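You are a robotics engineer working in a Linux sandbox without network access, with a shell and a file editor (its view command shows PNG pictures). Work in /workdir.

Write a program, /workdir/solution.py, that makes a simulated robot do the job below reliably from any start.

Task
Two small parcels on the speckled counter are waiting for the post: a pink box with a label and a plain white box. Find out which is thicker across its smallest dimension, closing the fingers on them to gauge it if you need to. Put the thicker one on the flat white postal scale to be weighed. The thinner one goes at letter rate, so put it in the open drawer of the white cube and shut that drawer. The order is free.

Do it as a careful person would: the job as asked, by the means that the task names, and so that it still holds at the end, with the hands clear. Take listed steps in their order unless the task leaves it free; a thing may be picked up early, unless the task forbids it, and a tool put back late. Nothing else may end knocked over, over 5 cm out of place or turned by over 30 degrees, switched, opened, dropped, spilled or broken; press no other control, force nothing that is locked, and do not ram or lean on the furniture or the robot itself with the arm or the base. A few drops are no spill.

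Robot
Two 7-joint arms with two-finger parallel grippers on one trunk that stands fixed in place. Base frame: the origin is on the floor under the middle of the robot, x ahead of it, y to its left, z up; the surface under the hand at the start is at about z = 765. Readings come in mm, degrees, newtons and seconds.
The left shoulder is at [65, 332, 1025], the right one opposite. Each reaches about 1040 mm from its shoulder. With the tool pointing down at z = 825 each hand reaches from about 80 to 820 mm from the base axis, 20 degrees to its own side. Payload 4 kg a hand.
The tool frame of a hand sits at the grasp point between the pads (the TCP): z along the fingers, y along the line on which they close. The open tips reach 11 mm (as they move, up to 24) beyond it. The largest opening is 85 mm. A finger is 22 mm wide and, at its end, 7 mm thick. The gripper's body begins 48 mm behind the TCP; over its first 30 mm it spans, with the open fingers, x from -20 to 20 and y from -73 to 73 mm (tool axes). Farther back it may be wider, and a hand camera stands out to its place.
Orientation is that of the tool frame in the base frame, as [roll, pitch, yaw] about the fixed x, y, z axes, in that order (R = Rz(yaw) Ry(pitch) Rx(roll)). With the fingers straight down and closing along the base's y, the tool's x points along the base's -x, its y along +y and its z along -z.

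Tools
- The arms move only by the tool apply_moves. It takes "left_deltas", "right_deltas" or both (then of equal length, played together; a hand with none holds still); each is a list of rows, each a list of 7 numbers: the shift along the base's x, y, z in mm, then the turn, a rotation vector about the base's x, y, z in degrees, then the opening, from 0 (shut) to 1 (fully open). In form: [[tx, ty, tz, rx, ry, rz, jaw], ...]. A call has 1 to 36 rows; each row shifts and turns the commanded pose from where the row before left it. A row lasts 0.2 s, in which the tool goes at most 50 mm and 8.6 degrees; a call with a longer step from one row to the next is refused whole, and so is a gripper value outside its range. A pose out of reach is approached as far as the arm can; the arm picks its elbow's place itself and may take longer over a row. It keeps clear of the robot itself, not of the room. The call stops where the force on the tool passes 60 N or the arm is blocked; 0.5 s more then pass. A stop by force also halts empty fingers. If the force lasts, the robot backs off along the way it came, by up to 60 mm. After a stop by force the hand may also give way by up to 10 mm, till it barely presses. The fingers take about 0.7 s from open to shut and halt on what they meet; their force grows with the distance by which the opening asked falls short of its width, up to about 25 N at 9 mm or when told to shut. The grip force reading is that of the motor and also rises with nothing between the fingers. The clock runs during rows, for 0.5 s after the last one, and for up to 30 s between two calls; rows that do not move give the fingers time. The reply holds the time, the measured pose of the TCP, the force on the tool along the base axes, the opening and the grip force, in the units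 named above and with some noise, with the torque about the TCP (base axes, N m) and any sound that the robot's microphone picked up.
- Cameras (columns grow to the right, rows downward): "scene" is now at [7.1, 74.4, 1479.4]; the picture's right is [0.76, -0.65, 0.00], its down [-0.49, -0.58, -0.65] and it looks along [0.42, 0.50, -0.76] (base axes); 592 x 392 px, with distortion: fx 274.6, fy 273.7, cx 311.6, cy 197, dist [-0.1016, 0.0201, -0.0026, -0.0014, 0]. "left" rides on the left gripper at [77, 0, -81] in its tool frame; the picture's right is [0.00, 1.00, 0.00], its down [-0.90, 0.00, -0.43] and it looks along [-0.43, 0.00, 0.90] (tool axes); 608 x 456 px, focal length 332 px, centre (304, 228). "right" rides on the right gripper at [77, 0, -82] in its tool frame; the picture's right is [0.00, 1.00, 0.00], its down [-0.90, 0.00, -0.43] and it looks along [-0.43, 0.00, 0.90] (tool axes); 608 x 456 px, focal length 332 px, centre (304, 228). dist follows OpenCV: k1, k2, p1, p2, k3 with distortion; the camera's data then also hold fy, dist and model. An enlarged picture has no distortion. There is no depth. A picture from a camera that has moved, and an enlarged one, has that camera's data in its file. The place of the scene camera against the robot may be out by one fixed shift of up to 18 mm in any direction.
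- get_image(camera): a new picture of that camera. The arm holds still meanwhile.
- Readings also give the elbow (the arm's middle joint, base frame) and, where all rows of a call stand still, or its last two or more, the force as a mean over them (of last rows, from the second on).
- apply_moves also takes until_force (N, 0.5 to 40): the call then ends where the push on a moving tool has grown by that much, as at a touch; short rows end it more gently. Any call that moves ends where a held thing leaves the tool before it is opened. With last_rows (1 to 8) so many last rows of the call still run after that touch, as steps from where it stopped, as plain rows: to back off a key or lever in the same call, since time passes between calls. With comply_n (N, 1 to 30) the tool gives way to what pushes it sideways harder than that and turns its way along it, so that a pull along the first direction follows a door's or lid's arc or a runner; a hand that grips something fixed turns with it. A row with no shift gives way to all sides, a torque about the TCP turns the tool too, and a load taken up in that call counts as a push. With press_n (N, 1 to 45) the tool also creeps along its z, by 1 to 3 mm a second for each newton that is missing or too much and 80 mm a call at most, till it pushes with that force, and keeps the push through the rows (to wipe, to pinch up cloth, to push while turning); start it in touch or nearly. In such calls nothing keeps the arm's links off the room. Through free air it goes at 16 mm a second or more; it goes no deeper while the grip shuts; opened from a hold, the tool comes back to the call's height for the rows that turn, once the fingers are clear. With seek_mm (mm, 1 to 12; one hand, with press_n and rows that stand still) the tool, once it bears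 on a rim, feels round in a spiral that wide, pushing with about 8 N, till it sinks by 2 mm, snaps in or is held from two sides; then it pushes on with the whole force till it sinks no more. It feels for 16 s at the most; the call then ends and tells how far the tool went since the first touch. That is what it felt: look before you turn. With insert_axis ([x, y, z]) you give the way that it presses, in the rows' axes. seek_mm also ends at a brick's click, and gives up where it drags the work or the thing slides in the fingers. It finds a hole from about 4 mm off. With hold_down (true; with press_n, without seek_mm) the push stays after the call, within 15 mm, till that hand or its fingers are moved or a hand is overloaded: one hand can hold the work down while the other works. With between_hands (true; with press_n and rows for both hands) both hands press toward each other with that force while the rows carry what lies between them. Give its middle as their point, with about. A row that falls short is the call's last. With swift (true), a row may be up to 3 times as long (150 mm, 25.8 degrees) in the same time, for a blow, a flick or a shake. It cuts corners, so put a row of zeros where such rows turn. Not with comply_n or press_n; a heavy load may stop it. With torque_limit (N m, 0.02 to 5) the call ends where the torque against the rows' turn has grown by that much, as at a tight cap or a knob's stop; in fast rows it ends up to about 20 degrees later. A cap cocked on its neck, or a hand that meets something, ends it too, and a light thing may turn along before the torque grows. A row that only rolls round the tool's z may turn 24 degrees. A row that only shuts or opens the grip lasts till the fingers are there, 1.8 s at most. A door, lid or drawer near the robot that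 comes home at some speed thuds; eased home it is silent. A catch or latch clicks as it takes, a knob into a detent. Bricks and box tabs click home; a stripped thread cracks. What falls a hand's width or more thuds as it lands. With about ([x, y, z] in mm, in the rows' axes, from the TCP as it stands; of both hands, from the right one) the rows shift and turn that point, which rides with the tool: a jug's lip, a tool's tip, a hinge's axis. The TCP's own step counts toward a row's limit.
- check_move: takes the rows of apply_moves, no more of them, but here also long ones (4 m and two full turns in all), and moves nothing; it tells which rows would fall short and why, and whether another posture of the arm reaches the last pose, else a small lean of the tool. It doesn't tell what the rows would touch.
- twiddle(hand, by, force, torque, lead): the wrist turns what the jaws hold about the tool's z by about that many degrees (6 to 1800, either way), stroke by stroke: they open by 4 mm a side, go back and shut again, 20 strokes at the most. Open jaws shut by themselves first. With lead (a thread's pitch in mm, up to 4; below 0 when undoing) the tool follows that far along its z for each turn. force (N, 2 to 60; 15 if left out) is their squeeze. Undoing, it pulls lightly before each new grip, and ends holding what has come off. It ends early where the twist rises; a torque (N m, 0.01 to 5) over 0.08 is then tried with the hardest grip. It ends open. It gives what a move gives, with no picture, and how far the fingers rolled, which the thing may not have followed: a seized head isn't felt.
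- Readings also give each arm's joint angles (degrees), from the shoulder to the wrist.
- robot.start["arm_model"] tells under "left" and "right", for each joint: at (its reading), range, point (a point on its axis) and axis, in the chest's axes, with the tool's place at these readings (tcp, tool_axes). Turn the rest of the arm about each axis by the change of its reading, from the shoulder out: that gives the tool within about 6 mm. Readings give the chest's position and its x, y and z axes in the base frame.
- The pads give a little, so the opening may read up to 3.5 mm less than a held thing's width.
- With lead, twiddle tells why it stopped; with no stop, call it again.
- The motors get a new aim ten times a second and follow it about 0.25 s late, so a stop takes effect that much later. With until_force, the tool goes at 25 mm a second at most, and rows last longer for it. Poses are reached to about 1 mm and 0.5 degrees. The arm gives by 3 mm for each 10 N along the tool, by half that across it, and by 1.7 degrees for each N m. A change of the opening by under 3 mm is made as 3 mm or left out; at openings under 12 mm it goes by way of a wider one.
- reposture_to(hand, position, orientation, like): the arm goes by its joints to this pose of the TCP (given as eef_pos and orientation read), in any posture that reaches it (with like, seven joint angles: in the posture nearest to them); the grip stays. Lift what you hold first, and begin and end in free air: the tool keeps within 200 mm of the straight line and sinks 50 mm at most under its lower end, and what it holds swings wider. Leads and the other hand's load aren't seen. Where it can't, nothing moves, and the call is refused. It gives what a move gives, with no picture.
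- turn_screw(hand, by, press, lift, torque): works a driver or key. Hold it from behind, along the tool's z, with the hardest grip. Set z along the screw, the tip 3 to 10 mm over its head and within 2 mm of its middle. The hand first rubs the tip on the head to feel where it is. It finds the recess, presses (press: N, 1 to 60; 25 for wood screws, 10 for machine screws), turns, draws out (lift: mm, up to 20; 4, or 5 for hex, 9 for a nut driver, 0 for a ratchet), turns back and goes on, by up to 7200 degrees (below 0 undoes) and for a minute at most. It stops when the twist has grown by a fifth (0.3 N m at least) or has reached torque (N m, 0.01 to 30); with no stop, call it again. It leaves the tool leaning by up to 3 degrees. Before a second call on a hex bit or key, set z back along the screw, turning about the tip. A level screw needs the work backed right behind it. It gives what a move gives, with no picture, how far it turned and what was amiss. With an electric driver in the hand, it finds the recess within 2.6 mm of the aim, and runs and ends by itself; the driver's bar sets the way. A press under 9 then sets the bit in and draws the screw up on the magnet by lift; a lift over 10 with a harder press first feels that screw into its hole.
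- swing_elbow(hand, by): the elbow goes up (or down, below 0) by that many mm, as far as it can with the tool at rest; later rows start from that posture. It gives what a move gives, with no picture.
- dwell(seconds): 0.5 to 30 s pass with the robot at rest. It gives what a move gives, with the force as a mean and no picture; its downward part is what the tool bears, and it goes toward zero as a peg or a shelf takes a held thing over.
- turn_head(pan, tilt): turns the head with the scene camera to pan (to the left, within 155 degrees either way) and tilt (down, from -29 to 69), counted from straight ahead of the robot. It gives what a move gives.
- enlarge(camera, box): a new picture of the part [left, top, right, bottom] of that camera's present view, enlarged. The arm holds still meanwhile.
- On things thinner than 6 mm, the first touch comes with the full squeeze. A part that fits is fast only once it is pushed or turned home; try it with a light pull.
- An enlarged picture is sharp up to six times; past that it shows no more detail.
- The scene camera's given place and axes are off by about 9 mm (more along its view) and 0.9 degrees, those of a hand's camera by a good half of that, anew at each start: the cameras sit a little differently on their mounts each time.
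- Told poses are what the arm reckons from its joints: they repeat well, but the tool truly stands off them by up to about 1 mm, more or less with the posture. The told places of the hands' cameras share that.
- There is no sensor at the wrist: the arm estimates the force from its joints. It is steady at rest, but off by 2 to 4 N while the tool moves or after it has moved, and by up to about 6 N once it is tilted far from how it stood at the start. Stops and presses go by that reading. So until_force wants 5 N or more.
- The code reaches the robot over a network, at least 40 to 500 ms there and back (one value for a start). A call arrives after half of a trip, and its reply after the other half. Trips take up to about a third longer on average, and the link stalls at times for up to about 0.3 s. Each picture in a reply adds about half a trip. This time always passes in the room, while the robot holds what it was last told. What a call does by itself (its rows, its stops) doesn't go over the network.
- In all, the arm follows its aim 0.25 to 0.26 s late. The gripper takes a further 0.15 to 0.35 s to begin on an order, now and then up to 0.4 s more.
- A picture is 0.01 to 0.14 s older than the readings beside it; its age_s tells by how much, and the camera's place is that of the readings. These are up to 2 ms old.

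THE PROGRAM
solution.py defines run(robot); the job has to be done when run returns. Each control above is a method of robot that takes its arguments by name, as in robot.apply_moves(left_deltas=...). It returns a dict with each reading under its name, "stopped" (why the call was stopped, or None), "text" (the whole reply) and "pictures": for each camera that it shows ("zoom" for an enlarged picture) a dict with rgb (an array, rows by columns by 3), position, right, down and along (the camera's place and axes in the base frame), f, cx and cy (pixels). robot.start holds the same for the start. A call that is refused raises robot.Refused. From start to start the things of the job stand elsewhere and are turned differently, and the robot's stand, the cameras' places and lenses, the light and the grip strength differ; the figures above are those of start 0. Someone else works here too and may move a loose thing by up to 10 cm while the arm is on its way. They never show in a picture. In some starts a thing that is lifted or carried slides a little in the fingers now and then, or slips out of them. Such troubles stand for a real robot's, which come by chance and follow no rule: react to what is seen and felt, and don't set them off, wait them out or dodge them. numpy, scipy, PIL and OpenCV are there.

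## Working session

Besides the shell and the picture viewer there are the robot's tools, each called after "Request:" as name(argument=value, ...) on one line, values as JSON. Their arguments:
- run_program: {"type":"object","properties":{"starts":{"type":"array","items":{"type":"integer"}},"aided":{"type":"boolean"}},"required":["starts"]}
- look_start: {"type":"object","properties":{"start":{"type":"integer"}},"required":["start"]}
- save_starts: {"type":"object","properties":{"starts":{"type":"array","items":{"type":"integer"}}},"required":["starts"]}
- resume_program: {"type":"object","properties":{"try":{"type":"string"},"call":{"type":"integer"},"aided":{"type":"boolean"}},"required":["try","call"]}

Start 0 reads:
time_s: 0.0
left_eef_pos: [364.1, 403.9, 1152.1]
left_orientation: [179.9, 0.0, 180.0]
left_contact_force: [0.0, 0.0, 0.0]
left_torque: [0.0, 0.0, 0.0]
left_gripper_width: 85.1
left_gripper_force: 0.0
left_joint angles: [69.5, 17.9, 110.7, 88.9, -16.8, 97.2, -140.1]
left_elbow: [120.2, 208.9, 1423.0]
right_eef_pos: [375.6, 16.8, 1084.2]
right_orientation: [-180.0, 0.0, -180.0]
right_contact_force: [0.0, 0.0, 0.0]
right_torque: [0.0, 0.0, 0.0]
right_gripper_width: 85.1
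right_gripper_force: 0.0
right_joint angles: [47.7, 21.7, 0.3, 72.4, -0.1, 86.0, 132.6]
right_elbow: [169.0, -218.9, 1416.1]
chest position: [0.0, -0.0, 1024.8]
chest axes: [[1.0, 0.0, 0.0], [0.0, 1.0, 0.0], [0.0, 0.0, 1.0]]
head pan, tilt: [49.7, 49.4]
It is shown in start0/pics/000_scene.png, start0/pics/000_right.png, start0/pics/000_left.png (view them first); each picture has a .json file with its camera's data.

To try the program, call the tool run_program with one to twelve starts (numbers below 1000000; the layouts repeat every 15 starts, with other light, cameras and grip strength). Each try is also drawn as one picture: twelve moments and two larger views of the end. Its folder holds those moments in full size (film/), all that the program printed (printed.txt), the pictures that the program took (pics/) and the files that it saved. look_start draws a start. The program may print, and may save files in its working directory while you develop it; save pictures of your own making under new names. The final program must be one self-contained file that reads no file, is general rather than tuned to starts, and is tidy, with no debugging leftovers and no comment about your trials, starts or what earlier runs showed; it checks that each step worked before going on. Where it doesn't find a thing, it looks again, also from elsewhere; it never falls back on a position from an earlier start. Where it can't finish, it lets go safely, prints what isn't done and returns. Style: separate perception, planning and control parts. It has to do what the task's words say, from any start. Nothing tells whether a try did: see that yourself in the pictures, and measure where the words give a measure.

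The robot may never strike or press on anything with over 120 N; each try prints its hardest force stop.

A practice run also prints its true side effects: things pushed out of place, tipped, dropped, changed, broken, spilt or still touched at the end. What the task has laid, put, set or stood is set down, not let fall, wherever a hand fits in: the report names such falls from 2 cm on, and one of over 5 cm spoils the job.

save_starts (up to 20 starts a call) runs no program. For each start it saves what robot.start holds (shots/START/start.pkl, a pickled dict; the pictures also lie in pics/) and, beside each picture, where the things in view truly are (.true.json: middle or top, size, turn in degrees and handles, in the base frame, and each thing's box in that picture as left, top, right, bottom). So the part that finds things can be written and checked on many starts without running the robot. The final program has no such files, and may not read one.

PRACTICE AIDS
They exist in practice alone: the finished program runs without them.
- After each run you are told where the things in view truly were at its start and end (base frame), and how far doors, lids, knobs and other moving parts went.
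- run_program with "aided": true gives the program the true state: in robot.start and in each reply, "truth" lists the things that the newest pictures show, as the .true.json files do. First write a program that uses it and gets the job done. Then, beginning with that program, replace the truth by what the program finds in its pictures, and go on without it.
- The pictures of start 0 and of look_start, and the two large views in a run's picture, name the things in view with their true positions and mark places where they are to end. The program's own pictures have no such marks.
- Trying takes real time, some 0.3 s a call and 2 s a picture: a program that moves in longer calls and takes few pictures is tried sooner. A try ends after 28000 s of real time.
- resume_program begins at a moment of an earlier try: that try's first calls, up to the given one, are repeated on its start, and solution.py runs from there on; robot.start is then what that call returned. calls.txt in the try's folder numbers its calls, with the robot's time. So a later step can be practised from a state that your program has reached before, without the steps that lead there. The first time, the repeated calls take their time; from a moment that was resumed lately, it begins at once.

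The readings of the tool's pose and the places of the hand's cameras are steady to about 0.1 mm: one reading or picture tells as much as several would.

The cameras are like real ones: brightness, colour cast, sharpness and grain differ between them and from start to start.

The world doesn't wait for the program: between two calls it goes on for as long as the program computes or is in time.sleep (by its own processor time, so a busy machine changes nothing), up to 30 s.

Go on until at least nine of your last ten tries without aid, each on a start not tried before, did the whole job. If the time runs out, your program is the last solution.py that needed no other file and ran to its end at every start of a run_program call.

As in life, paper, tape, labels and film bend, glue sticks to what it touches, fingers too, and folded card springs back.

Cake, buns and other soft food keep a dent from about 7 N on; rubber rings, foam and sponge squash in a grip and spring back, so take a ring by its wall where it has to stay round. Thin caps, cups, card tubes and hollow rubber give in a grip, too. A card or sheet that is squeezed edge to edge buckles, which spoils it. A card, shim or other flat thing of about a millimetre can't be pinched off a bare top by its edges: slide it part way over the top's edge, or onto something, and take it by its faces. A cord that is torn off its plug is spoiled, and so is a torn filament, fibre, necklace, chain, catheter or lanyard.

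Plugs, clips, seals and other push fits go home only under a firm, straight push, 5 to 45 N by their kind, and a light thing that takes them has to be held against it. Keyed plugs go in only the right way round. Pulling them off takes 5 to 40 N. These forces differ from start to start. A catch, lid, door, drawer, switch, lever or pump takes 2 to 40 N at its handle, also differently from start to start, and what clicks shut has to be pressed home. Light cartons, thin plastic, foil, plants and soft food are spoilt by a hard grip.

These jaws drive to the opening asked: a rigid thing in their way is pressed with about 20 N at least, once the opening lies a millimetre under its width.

```bash
cd /workdir; ls -laR . | head -50; cat start0/pics/*.json; nproc; free -g; python3 -c "import cv2, scipy, numpy; print(cv2.__version__, scipy.__version__, numpy.__version__)"; pip list 2>/dev/null
```

```text
.:
total 16
drwxr-xr-x  4 agent agent 4096 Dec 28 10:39 .
drwxr-xr-x 22 root  root  4096 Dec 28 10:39 ..
drwxr-xr-x  2 agent agent 4096 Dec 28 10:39 pics
drwxr-xr-x  3 agent agent 4096 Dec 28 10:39 start0

./pics:
total 8
drwxr-xr-x 2 agent agent 4096 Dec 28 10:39 .
drwxr-xr-x 4 agent agent 4096 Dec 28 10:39 ..

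./start0:
total 12
drwxr-xr-x 3 agent agent 4096 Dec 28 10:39 .
drwxr-xr-x 4 agent agent 4096 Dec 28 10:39 ..
drwxr-xr-x 2 agent agent 4096 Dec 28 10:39 pics

./start0/pics:
total 1068
drwxr-xr-x 2 agent agent   4096 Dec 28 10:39 .
drwxr-xr-x 3 agent agent   4096 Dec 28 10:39 ..
-rw-r--r-- 1 agent agent    192 Jan  1  1970 000_left.json
-rw-r--r-- 1 agent agent 315195 Jan  1  1970 000_left.png
-rw-r--r-- 1 agent agent    193 Jan  1  1970 000_right.json
-rw-r--r-- 1 agent agent 367444 Jan  1  1970 000_right.png
-rw-r--r-- 1 agent agent    272 Jan  1  1970 000_scene.json
-rw-r--r-- 1 agent agent 386619 Jan  1  1970 000_scene.png
{"position": [286.7, 402.0, 1233.0], "right": [0.0009, 1.0, 0.001], "down": [0.9025, -0.0013, 0.4308], "along": [0.4308, 0.0005, -0.9025], "f": 331.9, "cx": 304.0, "cy": 228.0, "age_s": 0.024}{"position": [299.2, 16.3, 1165.1], "right": [0.0007, 1.0, -0.0003], "down": [0.9027, -0.0005, 0.4302], "along": [0.4302, -0.0006, -0.9027], "f": 331.9, "cx": 304.0, "cy": 228.0, "age_s": 0.03}{"position": [7.1, 74.4, 1479.4], "right": [0.7627, -0.6467, 0.0], "down": [-0.491, -0.5791, -0.6508], "along": [0.4209, 0.4964, -0.7592], "f": 274.6, "cx": 311.6, "cy": 197.0, "fy": 273.7, "dist": [-0.1016, 0.0201, -0.0026, -0.0014, 0], "model": "radial", "age_s": 0.028}2
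               total        used        free      shared  buff/cache   available
Mem:               3           0           3           0           0           3
Swap:              0           0           0
4.12.0 1.16.1 2.3.5
```

View /workdir/start0/pics/000_scene.png

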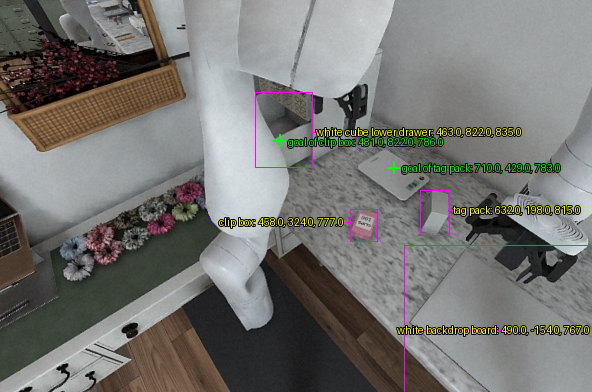

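View /workdir/start0/pics/000_right.png

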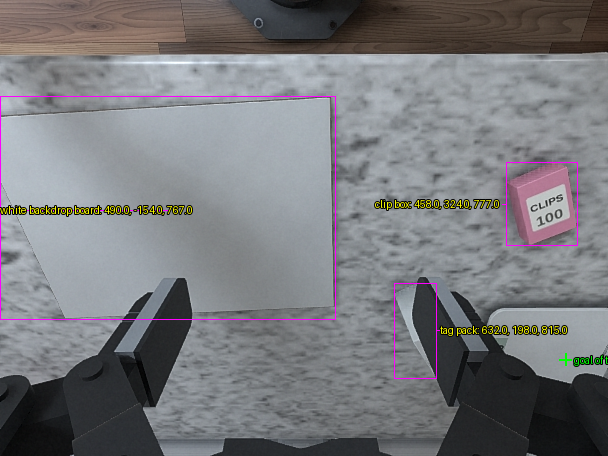

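View /workdir/start0/pics/000_left.png

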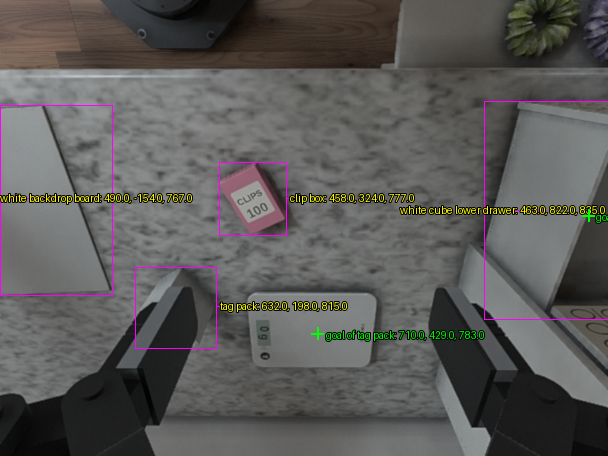

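Request:
save_starts(starts=[0,1,2,3,4,5,6,7,8,9,10,11,12,13,14])

```text
shots/0: start.pkl, pics/000_scene.true.json, pics/000_right.true.json, pics/000_left.true.json
shots/1: start.pkl, pics/000_scene.true.json, pics/000_right.true.json, pics/000_left.true.json
shots/2: start.pkl, pics/000_scene.true.json, pics/000_right.true.json, pics/000_left.true.json
shots/3: start.pkl, pics/000_scene.true.json, pics/000_right.true.json, pics/000_left.true.json
shots/4: start.pkl, pics/000_scene.true.json, pics/000_right.true.json, pics/000_left.true.json
shots/5: start.pkl, pics/000_scene.true.json, pics/000_right.true.json, pics/000_left.true.json
shots/6: start.pkl, pics/000_scene.true.json, pics/000_right.true.json, pics/000_left.true.json
shots/7: start.pkl, pics/000_scene.true.json, pics/000_right.true.json, pics/000_left.true.json
shots/8: start.pkl, pics/000_scene.true.json, pics/000_right.true.json, pics/000_left.true.json
shots/9: start.pkl, pics/000_scene.true.json, pics/000_right.true.json, pics/000_left.true.json
shots/10: start.pkl, pics/000_scene.true.json, pics/000_right.true.json, pics/000_left.true.json
shots/11: start.pkl, pics/000_scene.true.json, pics/000_right.true.json, pics/000_left.true.json
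shots/12: start.pkl, pics/000_scene.true.json, pics/000_right.true.json, pics/000_left.true.json
shots/13: start.pkl, pics/000_scene.true.json, pics/000_right.true.json, pics/000_left.true.json
shots/14: start.pkl, pics/000_scene.true.json, pics/000_right.true.json, pics/000_left.true.json
```

```bash
cd /workdir; ls shots/0/pics; cat shots/0/pics/*.true.json; echo; python3 -c "
import pickle,pprint
d=pickle.load(open('shots/0/start.pkl','rb'))
for k,v in d.items():
    if k=='pictures':
        for c,p in v.items(): print(c,{a:(b.shape if a=='rgb' else b) for a,b in p.items()})
    else: print(k,repr(v))
"
```

```text
000_left.json
000_left.png
000_left.true.json
000_right.json
000_right.png
000_right.true.json
000_scene.json
000_scene.png
000_scene.true.json
{"time_s": 0.0, "things": [{"name": "tag pack", "centre": [632.0, 198.0, 815.0], "size": [50.0, 90.0, 100.0], "yaw": 122.0, "tilt": 0, "foot_top_z": [765.0, 865.0], "box": [135, 267, 216, 348]}, {"name": "postal scale pan", "top": [710.0, 429.0, 783.0], "size": [146.0, 140.0], "yaw": 0.0}, {"name": "clip box", "centre": [458.0, 324.0, 777.0], "size": [60.0, 90.0, 25.0], "yaw": 116.0, "tilt": 0, "foot_top_z": [765.0, 790.0], "box": [219, 162, 286, 235]}, {"name": "white cube lower drawer compartment", "top": [481.0, 822.0, 786.0], "size": [272.0, 292.0], "yaw": -90.0}, {"name": "white cube lower drawer", "centre": [463.0, 822.0, 835.0], "handles": [[297.0, 822.0, 857.0]], "moves": "slides", "axis": [-1.0, 0.0, 0.0], "now": 200.0, "shut_open": [0.0, 225.0], "box": [484, 101, 608, 319]}, {"name": "white backdrop board", "centre": [490.0, -154.0, 767.0], "size": [300.0, 420.0, 5.0], "yaw": 3.0, "tilt": 0, "foot_top_z": [765.0, 770.0], "box": [0, 105, 112, 295]}]}{"time_s": 0.0, "things": [{"name": "tag pack", "centre":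 [632.0, 198.0, 815.0], "size": [50.0, 90.0, 100.0], "yaw": 122.0, "tilt": 0, "foot_top_z": [765.0, 865.0], "box": [394, 283, 436, 378]}, {"name": "postal scale pan", "top": [710.0, 429.0, 783.0], "size": [146.0, 140.0], "yaw": 0.0}, {"name": "clip box", "centre": [458.0, 324.0, 777.0], "size": [60.0, 90.0, 25.0], "yaw": 116.0, "tilt": 0, "foot_top_z": [765.0, 790.0], "box": [506, 162, 577, 245]}, {"name": "white cube lower drawer compartment", "top": [481.0, 822.0, 786.0], "size": [272.0, 292.0], "yaw": -90.0}, {"name": "white cube lower drawer", "centre": [463.0, 822.0, 835.0], "handles": [[297.0, 822.0, 857.0]], "moves": "slides", "axis": [-1.0, 0.0, 0.0], "now": 200.0, "shut_open": [0.0, 225.0]}, {"name": "white backdrop board", "centre": [490.0, -154.0, 767.0], "size": [300.0, 420.0, 5.0], "yaw": 3.0, "tilt": 0, "foot_top_z": [765.0, 770.0], "box": [0, 96, 335, 319]}]}{"time_s": 0.0, "things": [{"name": "tag pack", "centre": [632.0, 198.0, 815.0], "size": [50.0, 90.0, 100.0], "yaw": 122.0, "tilt": 0, "foot_top_z": [765.0, 865.0], "box": [420, 190, 449, 235]}, {"name": "postal scale pan", "top": [710.0, 429.0, 783.0], "size": [146.0, 140.0], "yaw": 0.0}, {"name": "clip box", "centre": [458.0, 324.0, 777.0], "size": [60.0, 90.0, 25.0], "yaw": 116.0, "tilt": 0, "foot_top_z": [765.0, 790.0], "box": [350, 209, 377, 241]}, {"name": "white cube lower drawer compartment", "top": [481.0, 822.0, 786.0], "size": [272.0, 292.0], "yaw": -90.0}, {"name": "white cube lower drawer", "centre": [463.0, 822.0, 835.0], "handles": [[297.0, 822.0, 857.0]], "moves": "slides", "axis": [-1.0, 0.0, 0.0], "now": 200.0, "shut_open": [0.0, 225.0], "box": [255, 92, 312, 167]}, {"name": "white backdrop board", "centre": [490.0, -154.0, 767.0], "size": [300.0, 420.0, 5.0], "yaw": 3.0, "tilt": 0, "foot_top_z":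 [765.0, 770.0], "box": [404, 245, 618, 414]}]}
stopped None
text 'time_s: 0.0\nleft_eef_pos: [364.1, 403.9, 1152.1]\nleft_orientation: [179.9, 0.0, 180.0]\nleft_contact_force: [0.0, 0.0, 0.0]\nleft_torque: [0.0, 0.0, 0.0]\nleft_gripper_width: 85.1\nleft_gripper_force: 0.0\nleft_joint angles: [69.5, 17.9, 110.7, 88.9, -16.8, 97.2, -140.1]\nleft_elbow: [120.2, 208.9, 1423.0]\nright_eef_pos: [375.6, 16.8, 1084.2]\nright_orientation: [-180.0, 0.0, -180.0]\nright_contact_force: [0.0, 0.0, 0.0]\nright_torque: [0.0, 0.0, 0.0]\nright_gripper_width: 85.1\nright_gripper_force: 0.0\nright_joint angles: [47.7, 21.7, 0.3, 72.4, -0.1, 86.0, 132.6]\nright_elbow: [169.0, -218.9, 1416.1]\nchest position: [0.0, -0.0, 1024.8]\nchest axes: [[1.0, 0.0, 0.0], [0.0, 1.0, 0.0], [0.0, 0.0, 1.0]]\nhead pan, tilt: [49.7, 49.4]'
time_s 0.0
left_eef_pos [364.1, 403.9, 1152.1]
left_orientation [179.9, 0.0, 180.0]
left_contact_force [0.0, 0.0, 0.0]
left_torque [0.0, 0.0, 0.0]
left_gripper_width 85.1
left_gripper_force 0.0
left_joint angles [69.5, 17.9, 110.7, 88.9, -16.8, 97.2, -140.1]
left_elbow [120.2, 208.9, 1423.0]
right_eef_pos [375.6, 16.8, 1084.2]
right_orientation [-180.0, 0.0, -180.0]
right_contact_force [0.0, 0.0, 0.0]
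right_torque [0.0, 0.0, 0.0]
right_gripper_width 85.1
right_gripper_force 0.0
right_joint angles [47.7, 21.7, 0.3, 72.4, -0.1, 86.0, 132.6]
right_elbow [169.0, -218.9, 1416.1]
chest position [0.0, -0.0, 1024.8]
chest axes [[1.0, 0.0, 0.0], [0.0, 1.0, 0.0], [0.0, 0.0, 1.0]]
head pan, tilt [49.7, 49.4]
scene {'position': array([   7.1,   74.4, 1479.4]), 'right': array([ 0.7627, -0.6467,  0.    ]), 'down': array([-0.491 , -0.5791, -0.6508]), 'along': array([ 0.4209,  0.4964, -0.7592]), 'f': 274.6, 'cx': 311.6, 'cy': 197.0, 'fy': 273.7, 'dist': array([-0.1016,  0.0201, -0.0026, -0.0014,  0.    ]), 'model': 'radial', 'age_s': 0.028, 'rgb': (392, 592, 3)}
right {'position': array([ 299.2,   16.3, 1165.1]), 'right': array([ 7.e-04,  1.e+00, -3.e-04]), 'down': array([ 9.027e-01, -5.000e-04,  4.302e-01]), 'along': array([ 4.302e-01, -6.000e-04, -9.027e-01]), 'f': 331.9, 'cx': 304.0, 'cy': 228.0, 'age_s': 0.03, 'rgb': (456, 608, 3)}
left {'position': array([ 286.7,  402. , 1233. ]), 'right': array([9.e-04, 1.e+00, 1.e-03]), 'down': array([ 0.9025, -0.0013,  0.4308]), 'along': array([ 4.308e-01,  5.000e-04, -9.025e-01]), 'f': 331.9, 'cx': 304.0, 'cy': 228.0, 'age_s': 0.024, 'rgb': (456, 608, 3)}
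arm_model {'left': {'at': [69.53, 17.87, 110.66, 88.86, -16.8, 97.23, -140.13], 'range': [[-175.0, 175.0], [-126.0, 126.0], [-175.0, 175.0], [2.0, 145.0], [-175.0, 175.0], [-117.0, 117.0], [-175.0, 175.0]], 'point': [[60.0, 330.0, -128.4], [65.0, 331.9, 0.0], [93.6, 273.6, 200.2], [120.3, 208.6, 398.6], [283.0, 336.6, 423.3], [363.8, 403.8, 436.8], [364.0, 403.9, 269.3]], 'axis': [[0.0, 0.0, -1.0], [0.9369, 0.3497, 0.0], [0.1073, -0.2875, 0.9518], [-0.6419, 0.711, 0.2871], [0.7612, 0.6359, 0.1272], [-0.6411, 0.7674, 0.0004], [0.0008, 0.0012, -1.0]], 'slides': [False, False, False, False, False, False, False], 'tcp': [364.1, 404.1, 127.3], 'tool_axes': [[-1.0, 0.0, -0.0008], [0.0, 1.0, 0.0012], [0.0008, 0.0012, -1.0]]}, 'right': {'at': [47.7, 21.66, 0.3, 72.36, -0.11, 85.97, 132.59], 'range': [[-175.0, 175.0], [-126.0, 126.0], [-175.0, 175.0], [2.0, 145.0], [-175.0, 175.0], [-117.0, 117.0], [-175.0, 175.0]], 'point': [[60.0, -330.0, -128.4], [64.0, -333.6, 0.0], [121.0, -280.5, 195.5], [168.5, -218.7, 391.0], [304.5, -61.3, 376.4], [375.9, 16.6, 368.9], [375.8, 16.7, 201.5]], 'axis': [[0.0, 0.0, 1.0], [-0.7396, 0.673, 0.0], [-0.2484, -0.273, -0.9294], [-0.7364, 0.6765, -0.0019], [-0.675, -0.7345, 0.0702], [-0.7363, 0.6766, 0.0001], [0.0, -0.0001, 1.0]], 'slides': [False, False, False, False, False, False, False], 'tcp': [375.7, 16.8, 59.4], 'tool_axes': [[-1.0, -0.0002, 0.0], [-0.0002, 1.0, 0.0001], [0.0, 0.0001, -1.0]]}}
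```

```bash
cd /workdir; mkdir -p viz; python3 -c "
import pickle,numpy as np,cv2
for g in range(5):
    rows=[]
    for s in range(g*3,g*3+3):
        d=pickle.load(open(f'shots/{s}/start.pkl','rb'))
        ims=[]
        for c in ['scene','left','right']:
            im=d['pictures'][c]['rgb'][:,:,::-1].copy() if c in d['pictures'] else np.zeros((456,608,3),np.uint8)
            o=np.zeros((456,608,3),np.uint8); h=min(456,im.shape[0]); w=min(608,im.shape[1]); o[:h,:w]=im[:h,:w]
            cv2.putText(o,f'{s} {c} {im.shape}',(5,20),0,0.6,(0,255,255),2)
            ims.append(o)
        rows.append(np.hstack(ims))
    cv2.imwrite(f'viz/ov{g}.png',np.vstack(rows))
"
```

```text
(no output)
```

View /workdir/viz/ov0.png

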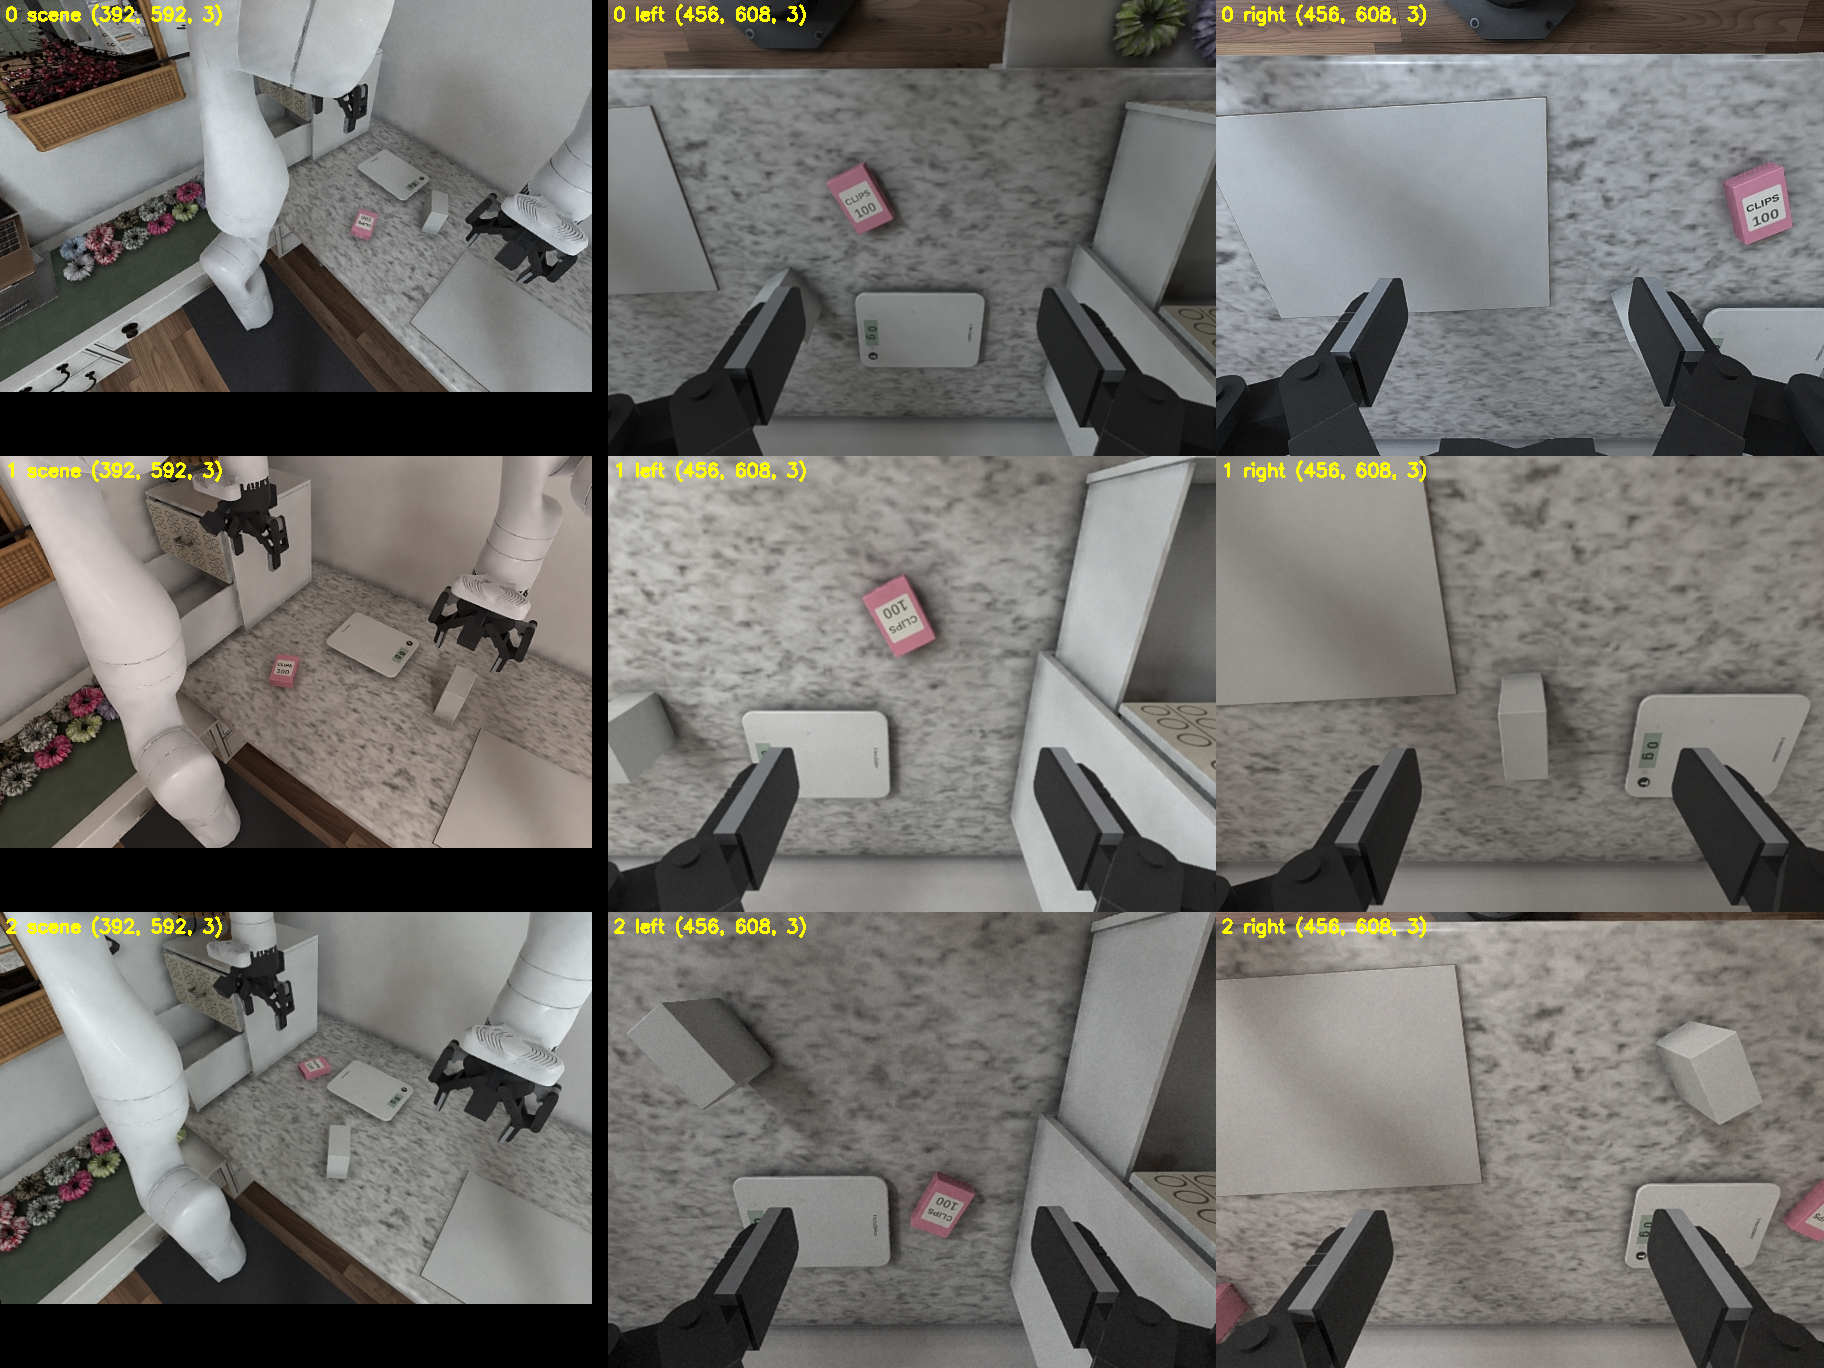

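View /workdir/viz/ov1.png

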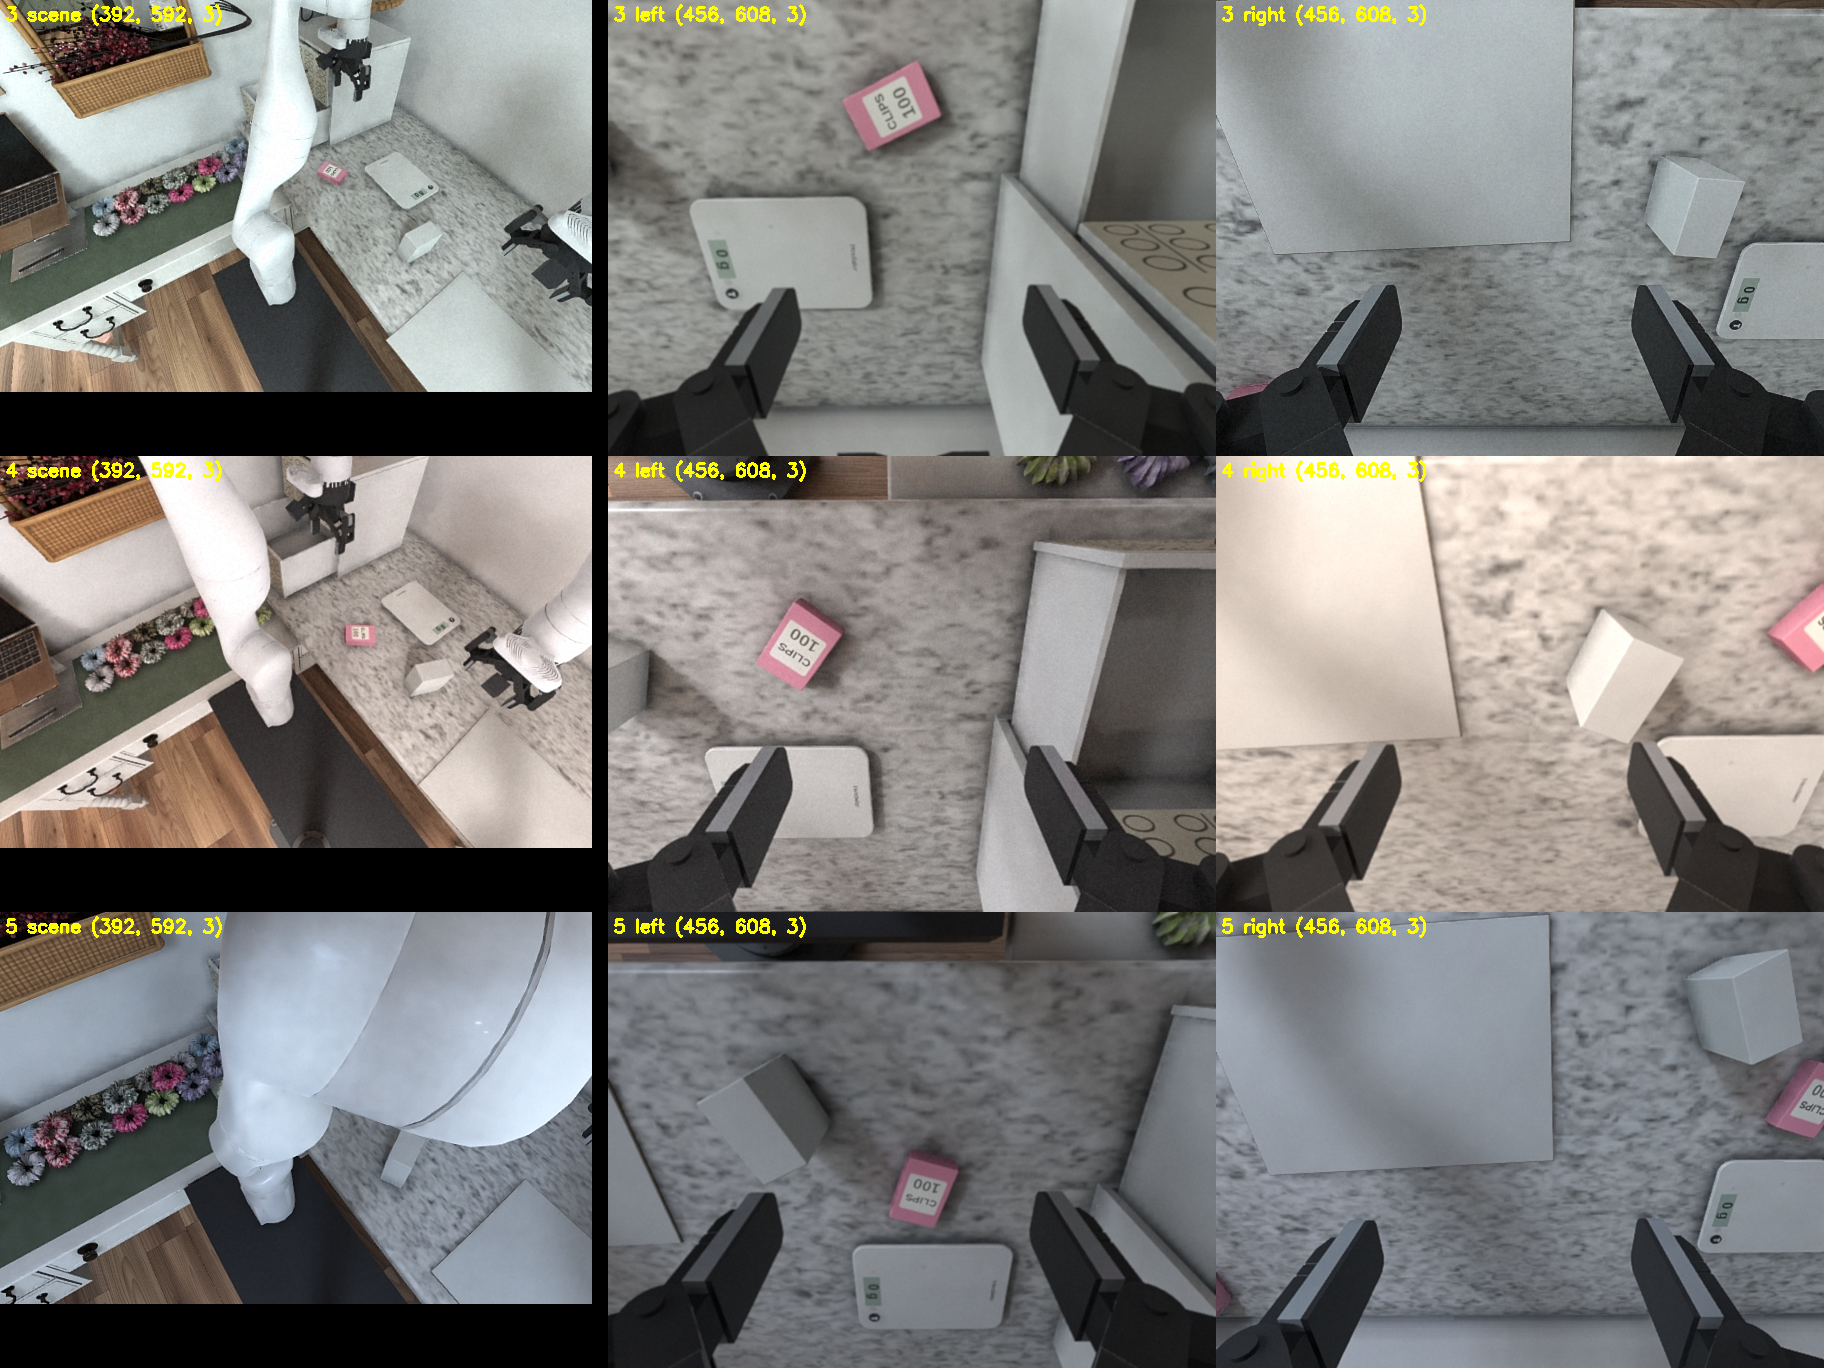

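```bash
cd /workdir; cat > truth.py <<'E'
import json,glob,pickle,sys
def truth(s):
    T={}
    for f in glob.glob(f'shots/{s}/pics/*.true.json'):
        for t in json.load(open(f))['things']: T[t['name']]=t
    return T
if __name__=='__main__':
  for s in map(int,sys.argv[1:]):
    d=pickle.load(open(f'shots/{s}/start.pkl','rb'))
    print('==',s,d['left_eef_pos'],d['right_eef_pos'],d['head pan, tilt'],d['chest position'],d['pictures']['scene']['position'],d['pictures']['scene']['f'],d['pictures']['left']['f'])
    for n,t in sorted(truth(s).items()):
        print('  ',n[:28],*[f"{k}={[int(x) for x in t[k]] if isinstance(t[k],list) and not isinstance(t[k][0],list) else t[k]}" for k in t if k not in('name','box','moves','foot_top_z','tilt')])
E
python3 truth.py $(seq 0 14)
```

```text
== 0 [364.1, 403.9, 1152.1] [375.6, 16.8, 1084.2] [49.7, 49.4] [0.0, -0.0, 1024.8] [   7.1   74.4 1479.4] 274.6 331.9
   clip box centre=[458, 324, 777] size=[60, 90, 25] yaw=116.0
   postal scale pan top=[710, 429, 783] size=[146, 140] yaw=0.0
   tag pack centre=[632, 198, 815] size=[50, 90, 100] yaw=122.0
   white backdrop board centre=[490, -154, 767] size=[300, 420, 5] yaw=3.0
   white cube lower drawer centre=[463, 822, 835] handles=[[297.0, 822.0, 857.0]] axis=[-1, 0, 0] now=200.0 shut_open=[0, 225]
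   white cube lower drawer comp top=[481, 822, 786] size=[272, 292] yaw=-90.0
== 1 [401.1, 482.0, 1127.8] [452.9, 78.7, 1079.5] [37.6, 46.1] [0.0, -0.1, 1024.7] [  24.7   62.  1485.1] 350.7 331.9
   beaded wooden stand centre=[630, 810, 1179] size=[330, 330, 136] yaw=0.0
   clip box centre=[433, 465, 777] size=[60, 90, 25] yaw=-63.0
   label printer centre=[615, 835, 1276] size=[200, 110, 58] yaw=-55.0
   postal scale centre=[660, 333, 774] size=[170, 220, 18] yaw=0.0
   postal scale pan top=[660, 351, 783] size=[146, 140] yaw=0.0
   postal scale tare button centre=[715, 247, 784] handles=[[715.0, 247.0, 786.0]] axis=[0, 0, -1] now=-0.0 shut_open=[0, 2]
   tag pack centre=[595, 74, 815] size=[50, 90, 100] yaw=93.0
   white backdrop board centre=[440, -232, 767] size=[300, 420, 5] yaw=3.0
   white cube lower drawer centre=[413, 822, 835] handles=[[247.0, 822.0, 857.0]] axis=[-1, 0, 0] now=200.0 shut_open=[0, 225]
   white cube lower drawer comp top=[431, 822, 786] size=[272, 292] yaw=-90.0
   white cube upper drawer centre=[613, 822, 995] handles=[[447.0, 822.0, 1017.0]] axis=[-1, 0, 0] now=0.0 shut_open=[0, 225]
== 2 [405.7, 489.3, 1096.8] [372.7, 55.3, 1130.9] [38.0, 48.9] [0.0, -0.1, 1024.8] [  21.4   60.5 1480.2] 317.8 331.9
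   beaded wooden stand centre=[630, 810, 1179] size=[330, 330, 136] yaw=0.0
   clip box centre=[628, 533, 777] size=[60, 90, 25] yaw=-115.0
   label printer centre=[615, 835, 1276] size=[200, 110, 58] yaw=-55.0
   postal scale centre=[660, 344, 774] size=[170, 220, 18] yaw=0.0
   postal scale pan top=[660, 362, 783] size=[146, 140] yaw=0.0
   tag pack centre=[393, 274, 815] size=[50, 90, 100] yaw=-56.0
   white cube lower drawer centre=[413, 822, 835] handles=[[247.0, 822.0, 857.0]] axis=[-1, 0, 0] now=200.0 shut_open=[0, 225]
   white cube lower drawer comp top=[431, 822, 786] size=[272, 292] yaw=-90.0
   white cube upper drawer centre=[613, 822, 995] handles=[[447.0, 822.0, 1017.0]] axis=[-1, 0, 0] now=0.0 shut_open=[0, 225]
== 3 [447.2, 596.9, 1077.1] [376.3, 10.4, 1095.7] [59.1, 51.6] [-0.1, 0.1, 1024.9] [  -7.3   81.2 1475.8] 271.0 331.9
   beaded wooden stand centre=[630, 860, 1179] size=[330, 330, 136] yaw=0.0
   clip box centre=[405, 578, 777] size=[60, 90, 25] yaw=-155.0
   postal scale centre=[594, 430, 774] size=[170, 220, 18] yaw=0.0
   postal scale pan top=[594, 448, 783] size=[146, 140] yaw=0.0
   postal scale tare button centre=[649, 344, 784] handles=[[649.0, 344.0, 786.0]] axis=[0, 0, -1] now=-0.0 shut_open=[0, 2]
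   tag pack centre=[439, 209, 815] size=[50, 90, 100] yaw=-95.0
   white backdrop board centre=[374, -135, 767] size=[300, 420, 5] yaw=3.0
   white cube centre=[645, 872, 938] size=[324, 320, 346] yaw=-90.0
   white cube lower drawer centre=[413, 872, 835] handles=[[247.0, 872.0, 857.0]] axis=[-1, 0, 0] now=200.0 shut_open=[0, 225]
   white cube lower drawer comp top=[431, 872, 786] size=[272, 292] yaw=-90.0
   white cube upper drawer centre=[613, 872, 995] handles=[[447.0, 872.0, 1017.0]] axis=[-1, 0, 0] now=0.0 shut_open=[0, 225]
== 4 [336.6, 498.4, 1058.9] [372.9, 51.0, 1022.6] [55.1, 60.0] [-0.2, -0.1, 1024.9] [  -9.    67.4 1462.8] 269.2 331.9
   beaded wooden stand centre=[630, 760, 1179] size=[330, 330, 136] yaw=0.0
   clip box centre=[384, 372, 777] size=[60, 90, 25] yaw=-128.0
   postal scale centre=[610, 330, 774] size=[170, 220, 18] yaw=0.0
   postal scale pan top=[610, 348, 783] size=[146, 140] yaw=0.0
   scrunchie centre=[180, 750, 738] size=[82, 78, 26] yaw=1.0
   tag pack centre=[423, 147, 815] size=[50, 90, 100] yaw=-113.0
   white backdrop board centre=[390, -235, 767] size=[300, 420, 5] yaw=3.0
   white cube lower drawer centre=[413, 772, 835] handles=[[247.0, 772.0, 857.0]] axis=[-1, 0, 0] now=200.0 shut_open=[0, 225]
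   white cube lower drawer comp top=[431, 772, 786] size=[272, 292] yaw=-90.0
   white cube upper drawer centre=[613, 772, 995] handles=[[447.0, 772.0, 1017.0]] axis=[-1, 0, 0] now=0.0 shut_open=[0, 225]
== 5 [272.1, 370.6, 1042.8] [376.8, 0.5, 1118.4] [55.7, 56.7] [0.1, -0.1, 1024.7] [  -6.8   72.  1467.7] 357.4 331.9
   clip box centre=[436, 386, 777] size=[60, 90, 25] yaw=-107.0
   postal scale centre=[610, 401, 774] size=[170, 220, 18] yaw=0.0
   postal scale pan top=[610, 419, 783] size=[146, 140] yaw=0.0
   scrunchie centre=[130, 650, 738] size=[82, 78, 26] yaw=52.0
   tag pack centre=[321, 238, 815] size=[50, 90, 100] yaw=117.0
   white backdrop board centre=[390, -164, 767] size=[300, 420, 5] yaw=3.0
   white cube lower drawer centre=[363, 772, 835] handles=[[197.0, 772.0, 857.0]] axis=[-1, 0, 0] now=200.0 shut_open=[0, 225]
== 6 [258.3, 380.3, 1108.3] [376.3, 13.7, 1093.5] [34.2, 46.7] [-0.0, 0.2, 1025.0] [  27.6   56.7 1484.1] 343.1 331.9
   clip box centre=[435, 329, 777] size=[60, 90, 25] yaw=-77.0
   postal scale pan top=[660, 301, 783] size=[146, 140] yaw=0.0
   tag pack centre=[498, 194, 815] size=[50, 90, 100] yaw=-103.0
   white backdrop board centre=[440, -282, 767] size=[300, 420, 5] yaw=3.0
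   white cube lower drawer centre=[413, 772, 835] handles=[[247.0, 772.0, 857.0]] axis=[-1, 0, 0] now=200.0 shut_open=[0, 225]
   white cube lower drawer comp top=[431, 772, 786] size=[272, 292] yaw=-90.0
== 7 [369.4, 505.6, 1121.0] [375.9, 16.6, 1058.4] [61.5, 51.1] [-0.1, 0.0, 1024.7] [ -10.5   83.7 1476.5] 296.2 331.9
   beaded wooden stand centre=[580, 810, 1179] size=[330, 330, 136] yaw=0.0
   clip box centre=[351, 383, 777] size=[60, 90, 25] yaw=92.0
   label printer centre=[565, 835, 1276] size=[200, 110, 58] yaw=-55.0
   postal scale pan top=[610, 344, 783] size=[146, 140] yaw=0.0
   tag pack centre=[378, 268, 815] size=[50, 90, 100] yaw=-95.0
   white backdrop board centre=[390, -239, 767] size=[300, 420, 5] yaw=3.0
   white cube centre=[595, 822, 938] size=[324, 320, 346] yaw=-90.0
   white cube lower drawer centre=[363, 822, 835] handles=[[197.0, 822.0, 857.0]] axis=[-1, 0, 0] now=200.0 shut_open=[0, 225]
   white cube lower drawer comp top=[381, 822, 786] size=[272, 292] yaw=-90.0
   white cube upper drawer centre=[563, 822, 995] handles=[[397.0, 822.0, 1017.0]] axis=[-1, 0, 0] now=0.0 shut_open=[0, 225]
== 8 [433.2, 469.6, 1095.0] [373.0, 44.2, 1022.3] [55.0, 59.2] [-0.0, -0.0, 1024.8] [  -8.1   68.2 1463.8] 278.5 331.9
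   beaded wooden stand centre=[580, 860, 1179] size=[330, 330, 136] yaw=0.0
   clip box centre=[426, 436, 777] size=[60, 90, 25] yaw=-50.0
   postal scale centre=[610, 234, 774] size=[170, 220, 18] yaw=0.0
   postal scale pan top=[610, 252, 783] size=[146, 140] yaw=0.0
   postal scale tare button centre=[665, 148, 784] handles=[[665.0, 148.0, 786.0]] axis=[0, 0, -1] now=-0.0 shut_open=[0, 2]
   tag pack centre=[314, 97, 815] size=[50, 90, 100] yaw=58.0
   white cube lower drawer centre=[363, 872, 835] handles=[[197.0, 872.0, 857.0]] axis=[-1, 0, 0] now=200.0 shut_open=[0, 225]
   white cube upper drawer centre=[563, 872, 995] handles=[[397.0, 872.0, 1017.0]] axis=[-1, 0, 0] now=0.0 shut_open=[0, 225]
== 9 [384.6, 456.3, 1138.6] [372.4, 51.3, 1082.4] [52.5, 42.2] [0.1, 0.2, 1025.0] [   8.7   84.4 1492.3] 318.2 331.9
   clip box centre=[414, 500, 777] size=[60, 90, 25] yaw=-122.0
   label printer print button centre=[611, 790, 1272] handles=[[608.0, 789.0, 1272.0]] axis=[0, 0, 0] now=-0.0 shut_open=[0, 3]
   postal scale pan top=[660, 384, 783] size=[146, 140] yaw=0.0
   tag pack centre=[412, 241, 815] size=[50, 90, 100] yaw=100.0
   white backdrop board centre=[440, -199, 767] size=[300, 420, 5] yaw=3.0
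   white cube lower drawer centre=[413, 872, 835] handles=[[247.0, 872.0, 857.0]] axis=[-1, 0, 0] now=200.0 shut_open=[0, 225]
== 10 [402.1, 480.8, 1136.9] [374.1, 39.6, 1056.6] [46.6, 43.9] [0.0, -0.1, 1024.9] [  15.6   75.8 1489.1] 272.9 331.9
   beaded wooden stand centre=[580, 810, 1179] size=[330, 330, 136] yaw=0.0
   clip box centre=[310, 400, 777] size=[60, 90, 25] yaw=70.0
   label printer centre=[565, 835, 1276] size=[200, 110, 58] yaw=-55.0
   label printer lid centre=[564, 834, 1331] handles=[[514.0, 799.0, 1328.0]] axis=[0, 0, 0] pivot=[610, 867, 1306] now=-0.0 shut_open=[0, 80]
   label printer print button centre=[561, 740, 1272] handles=[[558.0, 739.0, 1272.0]] axis=[0, 0, 0] now=-0.0 shut_open=[0, 3]
   postal scale centre=[610, 527, 774] size=[170, 220, 18] yaw=0.0
   postal scale pan top=[610, 545, 783] size=[146, 140] yaw=0.0
   postal scale tare button centre=[665, 441, 784] handles=[[665.0, 441.0, 786.0]] axis=[0, 0, -1] now=-0.0 shut_open=[0, 2]
   tag pack centre=[412, 332, 815] size=[50, 90, 100] yaw=-167.0
   white backdrop board centre=[390, -38, 767] size=[300, 420, 5] yaw=3.0
   white cube lower drawer centre=[363, 822, 835] handles=[[197.0, 822.0, 857.0]] axis=[-1, 0, 0] now=200.0 shut_open=[0, 225]
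   white cube lower drawer comp top=[381, 822, 786] size=[272, 292] yaw=-90.0
   white cube upper drawer centre=[563, 822, 995] handles=[[397.0, 822.0, 1017.0]] axis=[-1, 0, 0] now=0.0 shut_open=[0, 225]
== 11 [371.6, 539.4, 1115.9] [370.9, 64.2, 1133.3] [34.1, 45.0] [0.3, 0.0, 1024.8] [  29.3   57.8 1487.1] 309.2 331.9
   beaded wooden stand centre=[680, 810, 1179] size=[330, 330, 136] yaw=0.0
   clip box centre=[464, 512, 777] size=[60, 90, 25] yaw=-137.0
   label printer centre=[665, 835, 1276] size=[200, 110, 58] yaw=-55.0
   label printer print button centre=[661, 740, 1272] handles=[[658.0, 739.0, 1272.0]] axis=[0, 0, 0] now=-0.0 shut_open=[0, 3]
   postal scale pan top=[662, 398, 783] size=[146, 140] yaw=0.0
   scrunchie centre=[230, 700, 738] size=[82, 78, 26] yaw=52.0
   tag pack centre=[514, 99, 815] size=[50, 90, 100] yaw=-101.0
   white backdrop board centre=[442, -185, 767] size=[300, 420, 5] yaw=3.0
   white cube lower drawer centre=[463, 822, 835] handles=[[297.0, 822.0, 857.0]] axis=[-1, 0, 0] now=200.0 shut_open=[0, 225]
   white cube lower drawer comp top=[481, 822, 786] size=[272, 292] yaw=-90.0
   white cube upper drawer centre=[663, 822, 995] handles=[[497.0, 822.0, 1017.0]] axis=[-1, 0, 0] now=0.0 shut_open=[0, 225]
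== 12 [371.6, 504.9, 1130.7] [376.4, 13.7, 1022.8] [34.3, 50.1] [0.1, -0.0, 1024.8] [  23.8   54.5 1478.2] 344.5 331.9
   beaded wooden stand centre=[630, 810, 1179] size=[330, 330, 136] yaw=0.0
   clip box centre=[399, 384, 777] size=[60, 90, 25] yaw=-123.0
   postal scale centre=[660, 198, 774] size=[170, 220, 18] yaw=0.0
   postal scale pan top=[660, 216, 783] size=[146, 140] yaw=0.0
   postal scale tare button centre=[715, 112, 784] handles=[[715.0, 112.0, 786.0]] axis=[0, 0, -1] now=-0.0 shut_open=[0, 2]
   tag pack centre=[345, 62, 815] size=[50, 90, 100] yaw=-144.0
   white cube lower drawer centre=[413, 822, 835] handles=[[247.0, 822.0, 857.0]] axis=[-1, 0, 0] now=200.0 shut_open=[0, 225]
   white cube lower drawer comp top=[431, 822, 786] size=[272, 292] yaw=-90.0
   white cube upper drawer centre=[613, 822, 995] handles=[[447.0, 822.0, 1017.0]] axis=[-1, 0, 0] now=0.0 shut_open=[0, 225]
== 13 [368.6, 507.1, 1113.2] [374.0, 40.9, 1055.4] [43.9, 54.6] [0.1, -0.0, 1024.7] [   9.1   62.7 1470.8] 299.0 331.9
   clip box centre=[443, 455, 777] size=[60, 90, 25] yaw=137.0
   postal scale pan top=[660, 327, 783] size=[146, 140] yaw=0.0
   tag pack centre=[507, 109, 815] size=[50, 90, 100] yaw=-40.0
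   white backdrop board centre=[440, -256, 767] size=[300, 420, 5] yaw=3.0
   white cube lower drawer centre=[413, 872, 835] handles=[[247.0, 872.0, 857.0]] axis=[-1, 0, 0] now=200.0 shut_open=[0, 225]
   white cube lower drawer comp top=[431, 872, 786] size=[272, 292] yaw=-90.0
== 14 [406.4, 477.3, 1148.4] [372.9, 48.4, 1111.6] [48.7, 55.4] [0.1, 0.1, 1024.7] [   2.8   67.  1469.6] 278.7 331.9
   beaded wooden stand centre=[630, 810, 1179] size=[330, 330, 136] yaw=0.0
   clip box centre=[394, 314, 777] size=[60, 90, 25] yaw=-61.0
   postal scale pan top=[660, 209, 783] size=[146, 140] yaw=0.0
   tag pack centre=[441, 47, 815] size=[50, 90, 100] yaw=50.0
   white cube lower drawer centre=[413, 822, 835] handles=[[247.0, 822.0, 857.0]] axis=[-1, 0, 0] now=200.0 shut_open=[0, 225]
   white cube lower drawer comp top=[431, 822, 786] size=[272, 292] yaw=-90.0
   white cube upper drawer centre=[613, 822, 995] handles=[[447.0, 822.0, 1017.0]] axis=[-1, 0, 0] now=0.0 shut_open=[0, 225]
```

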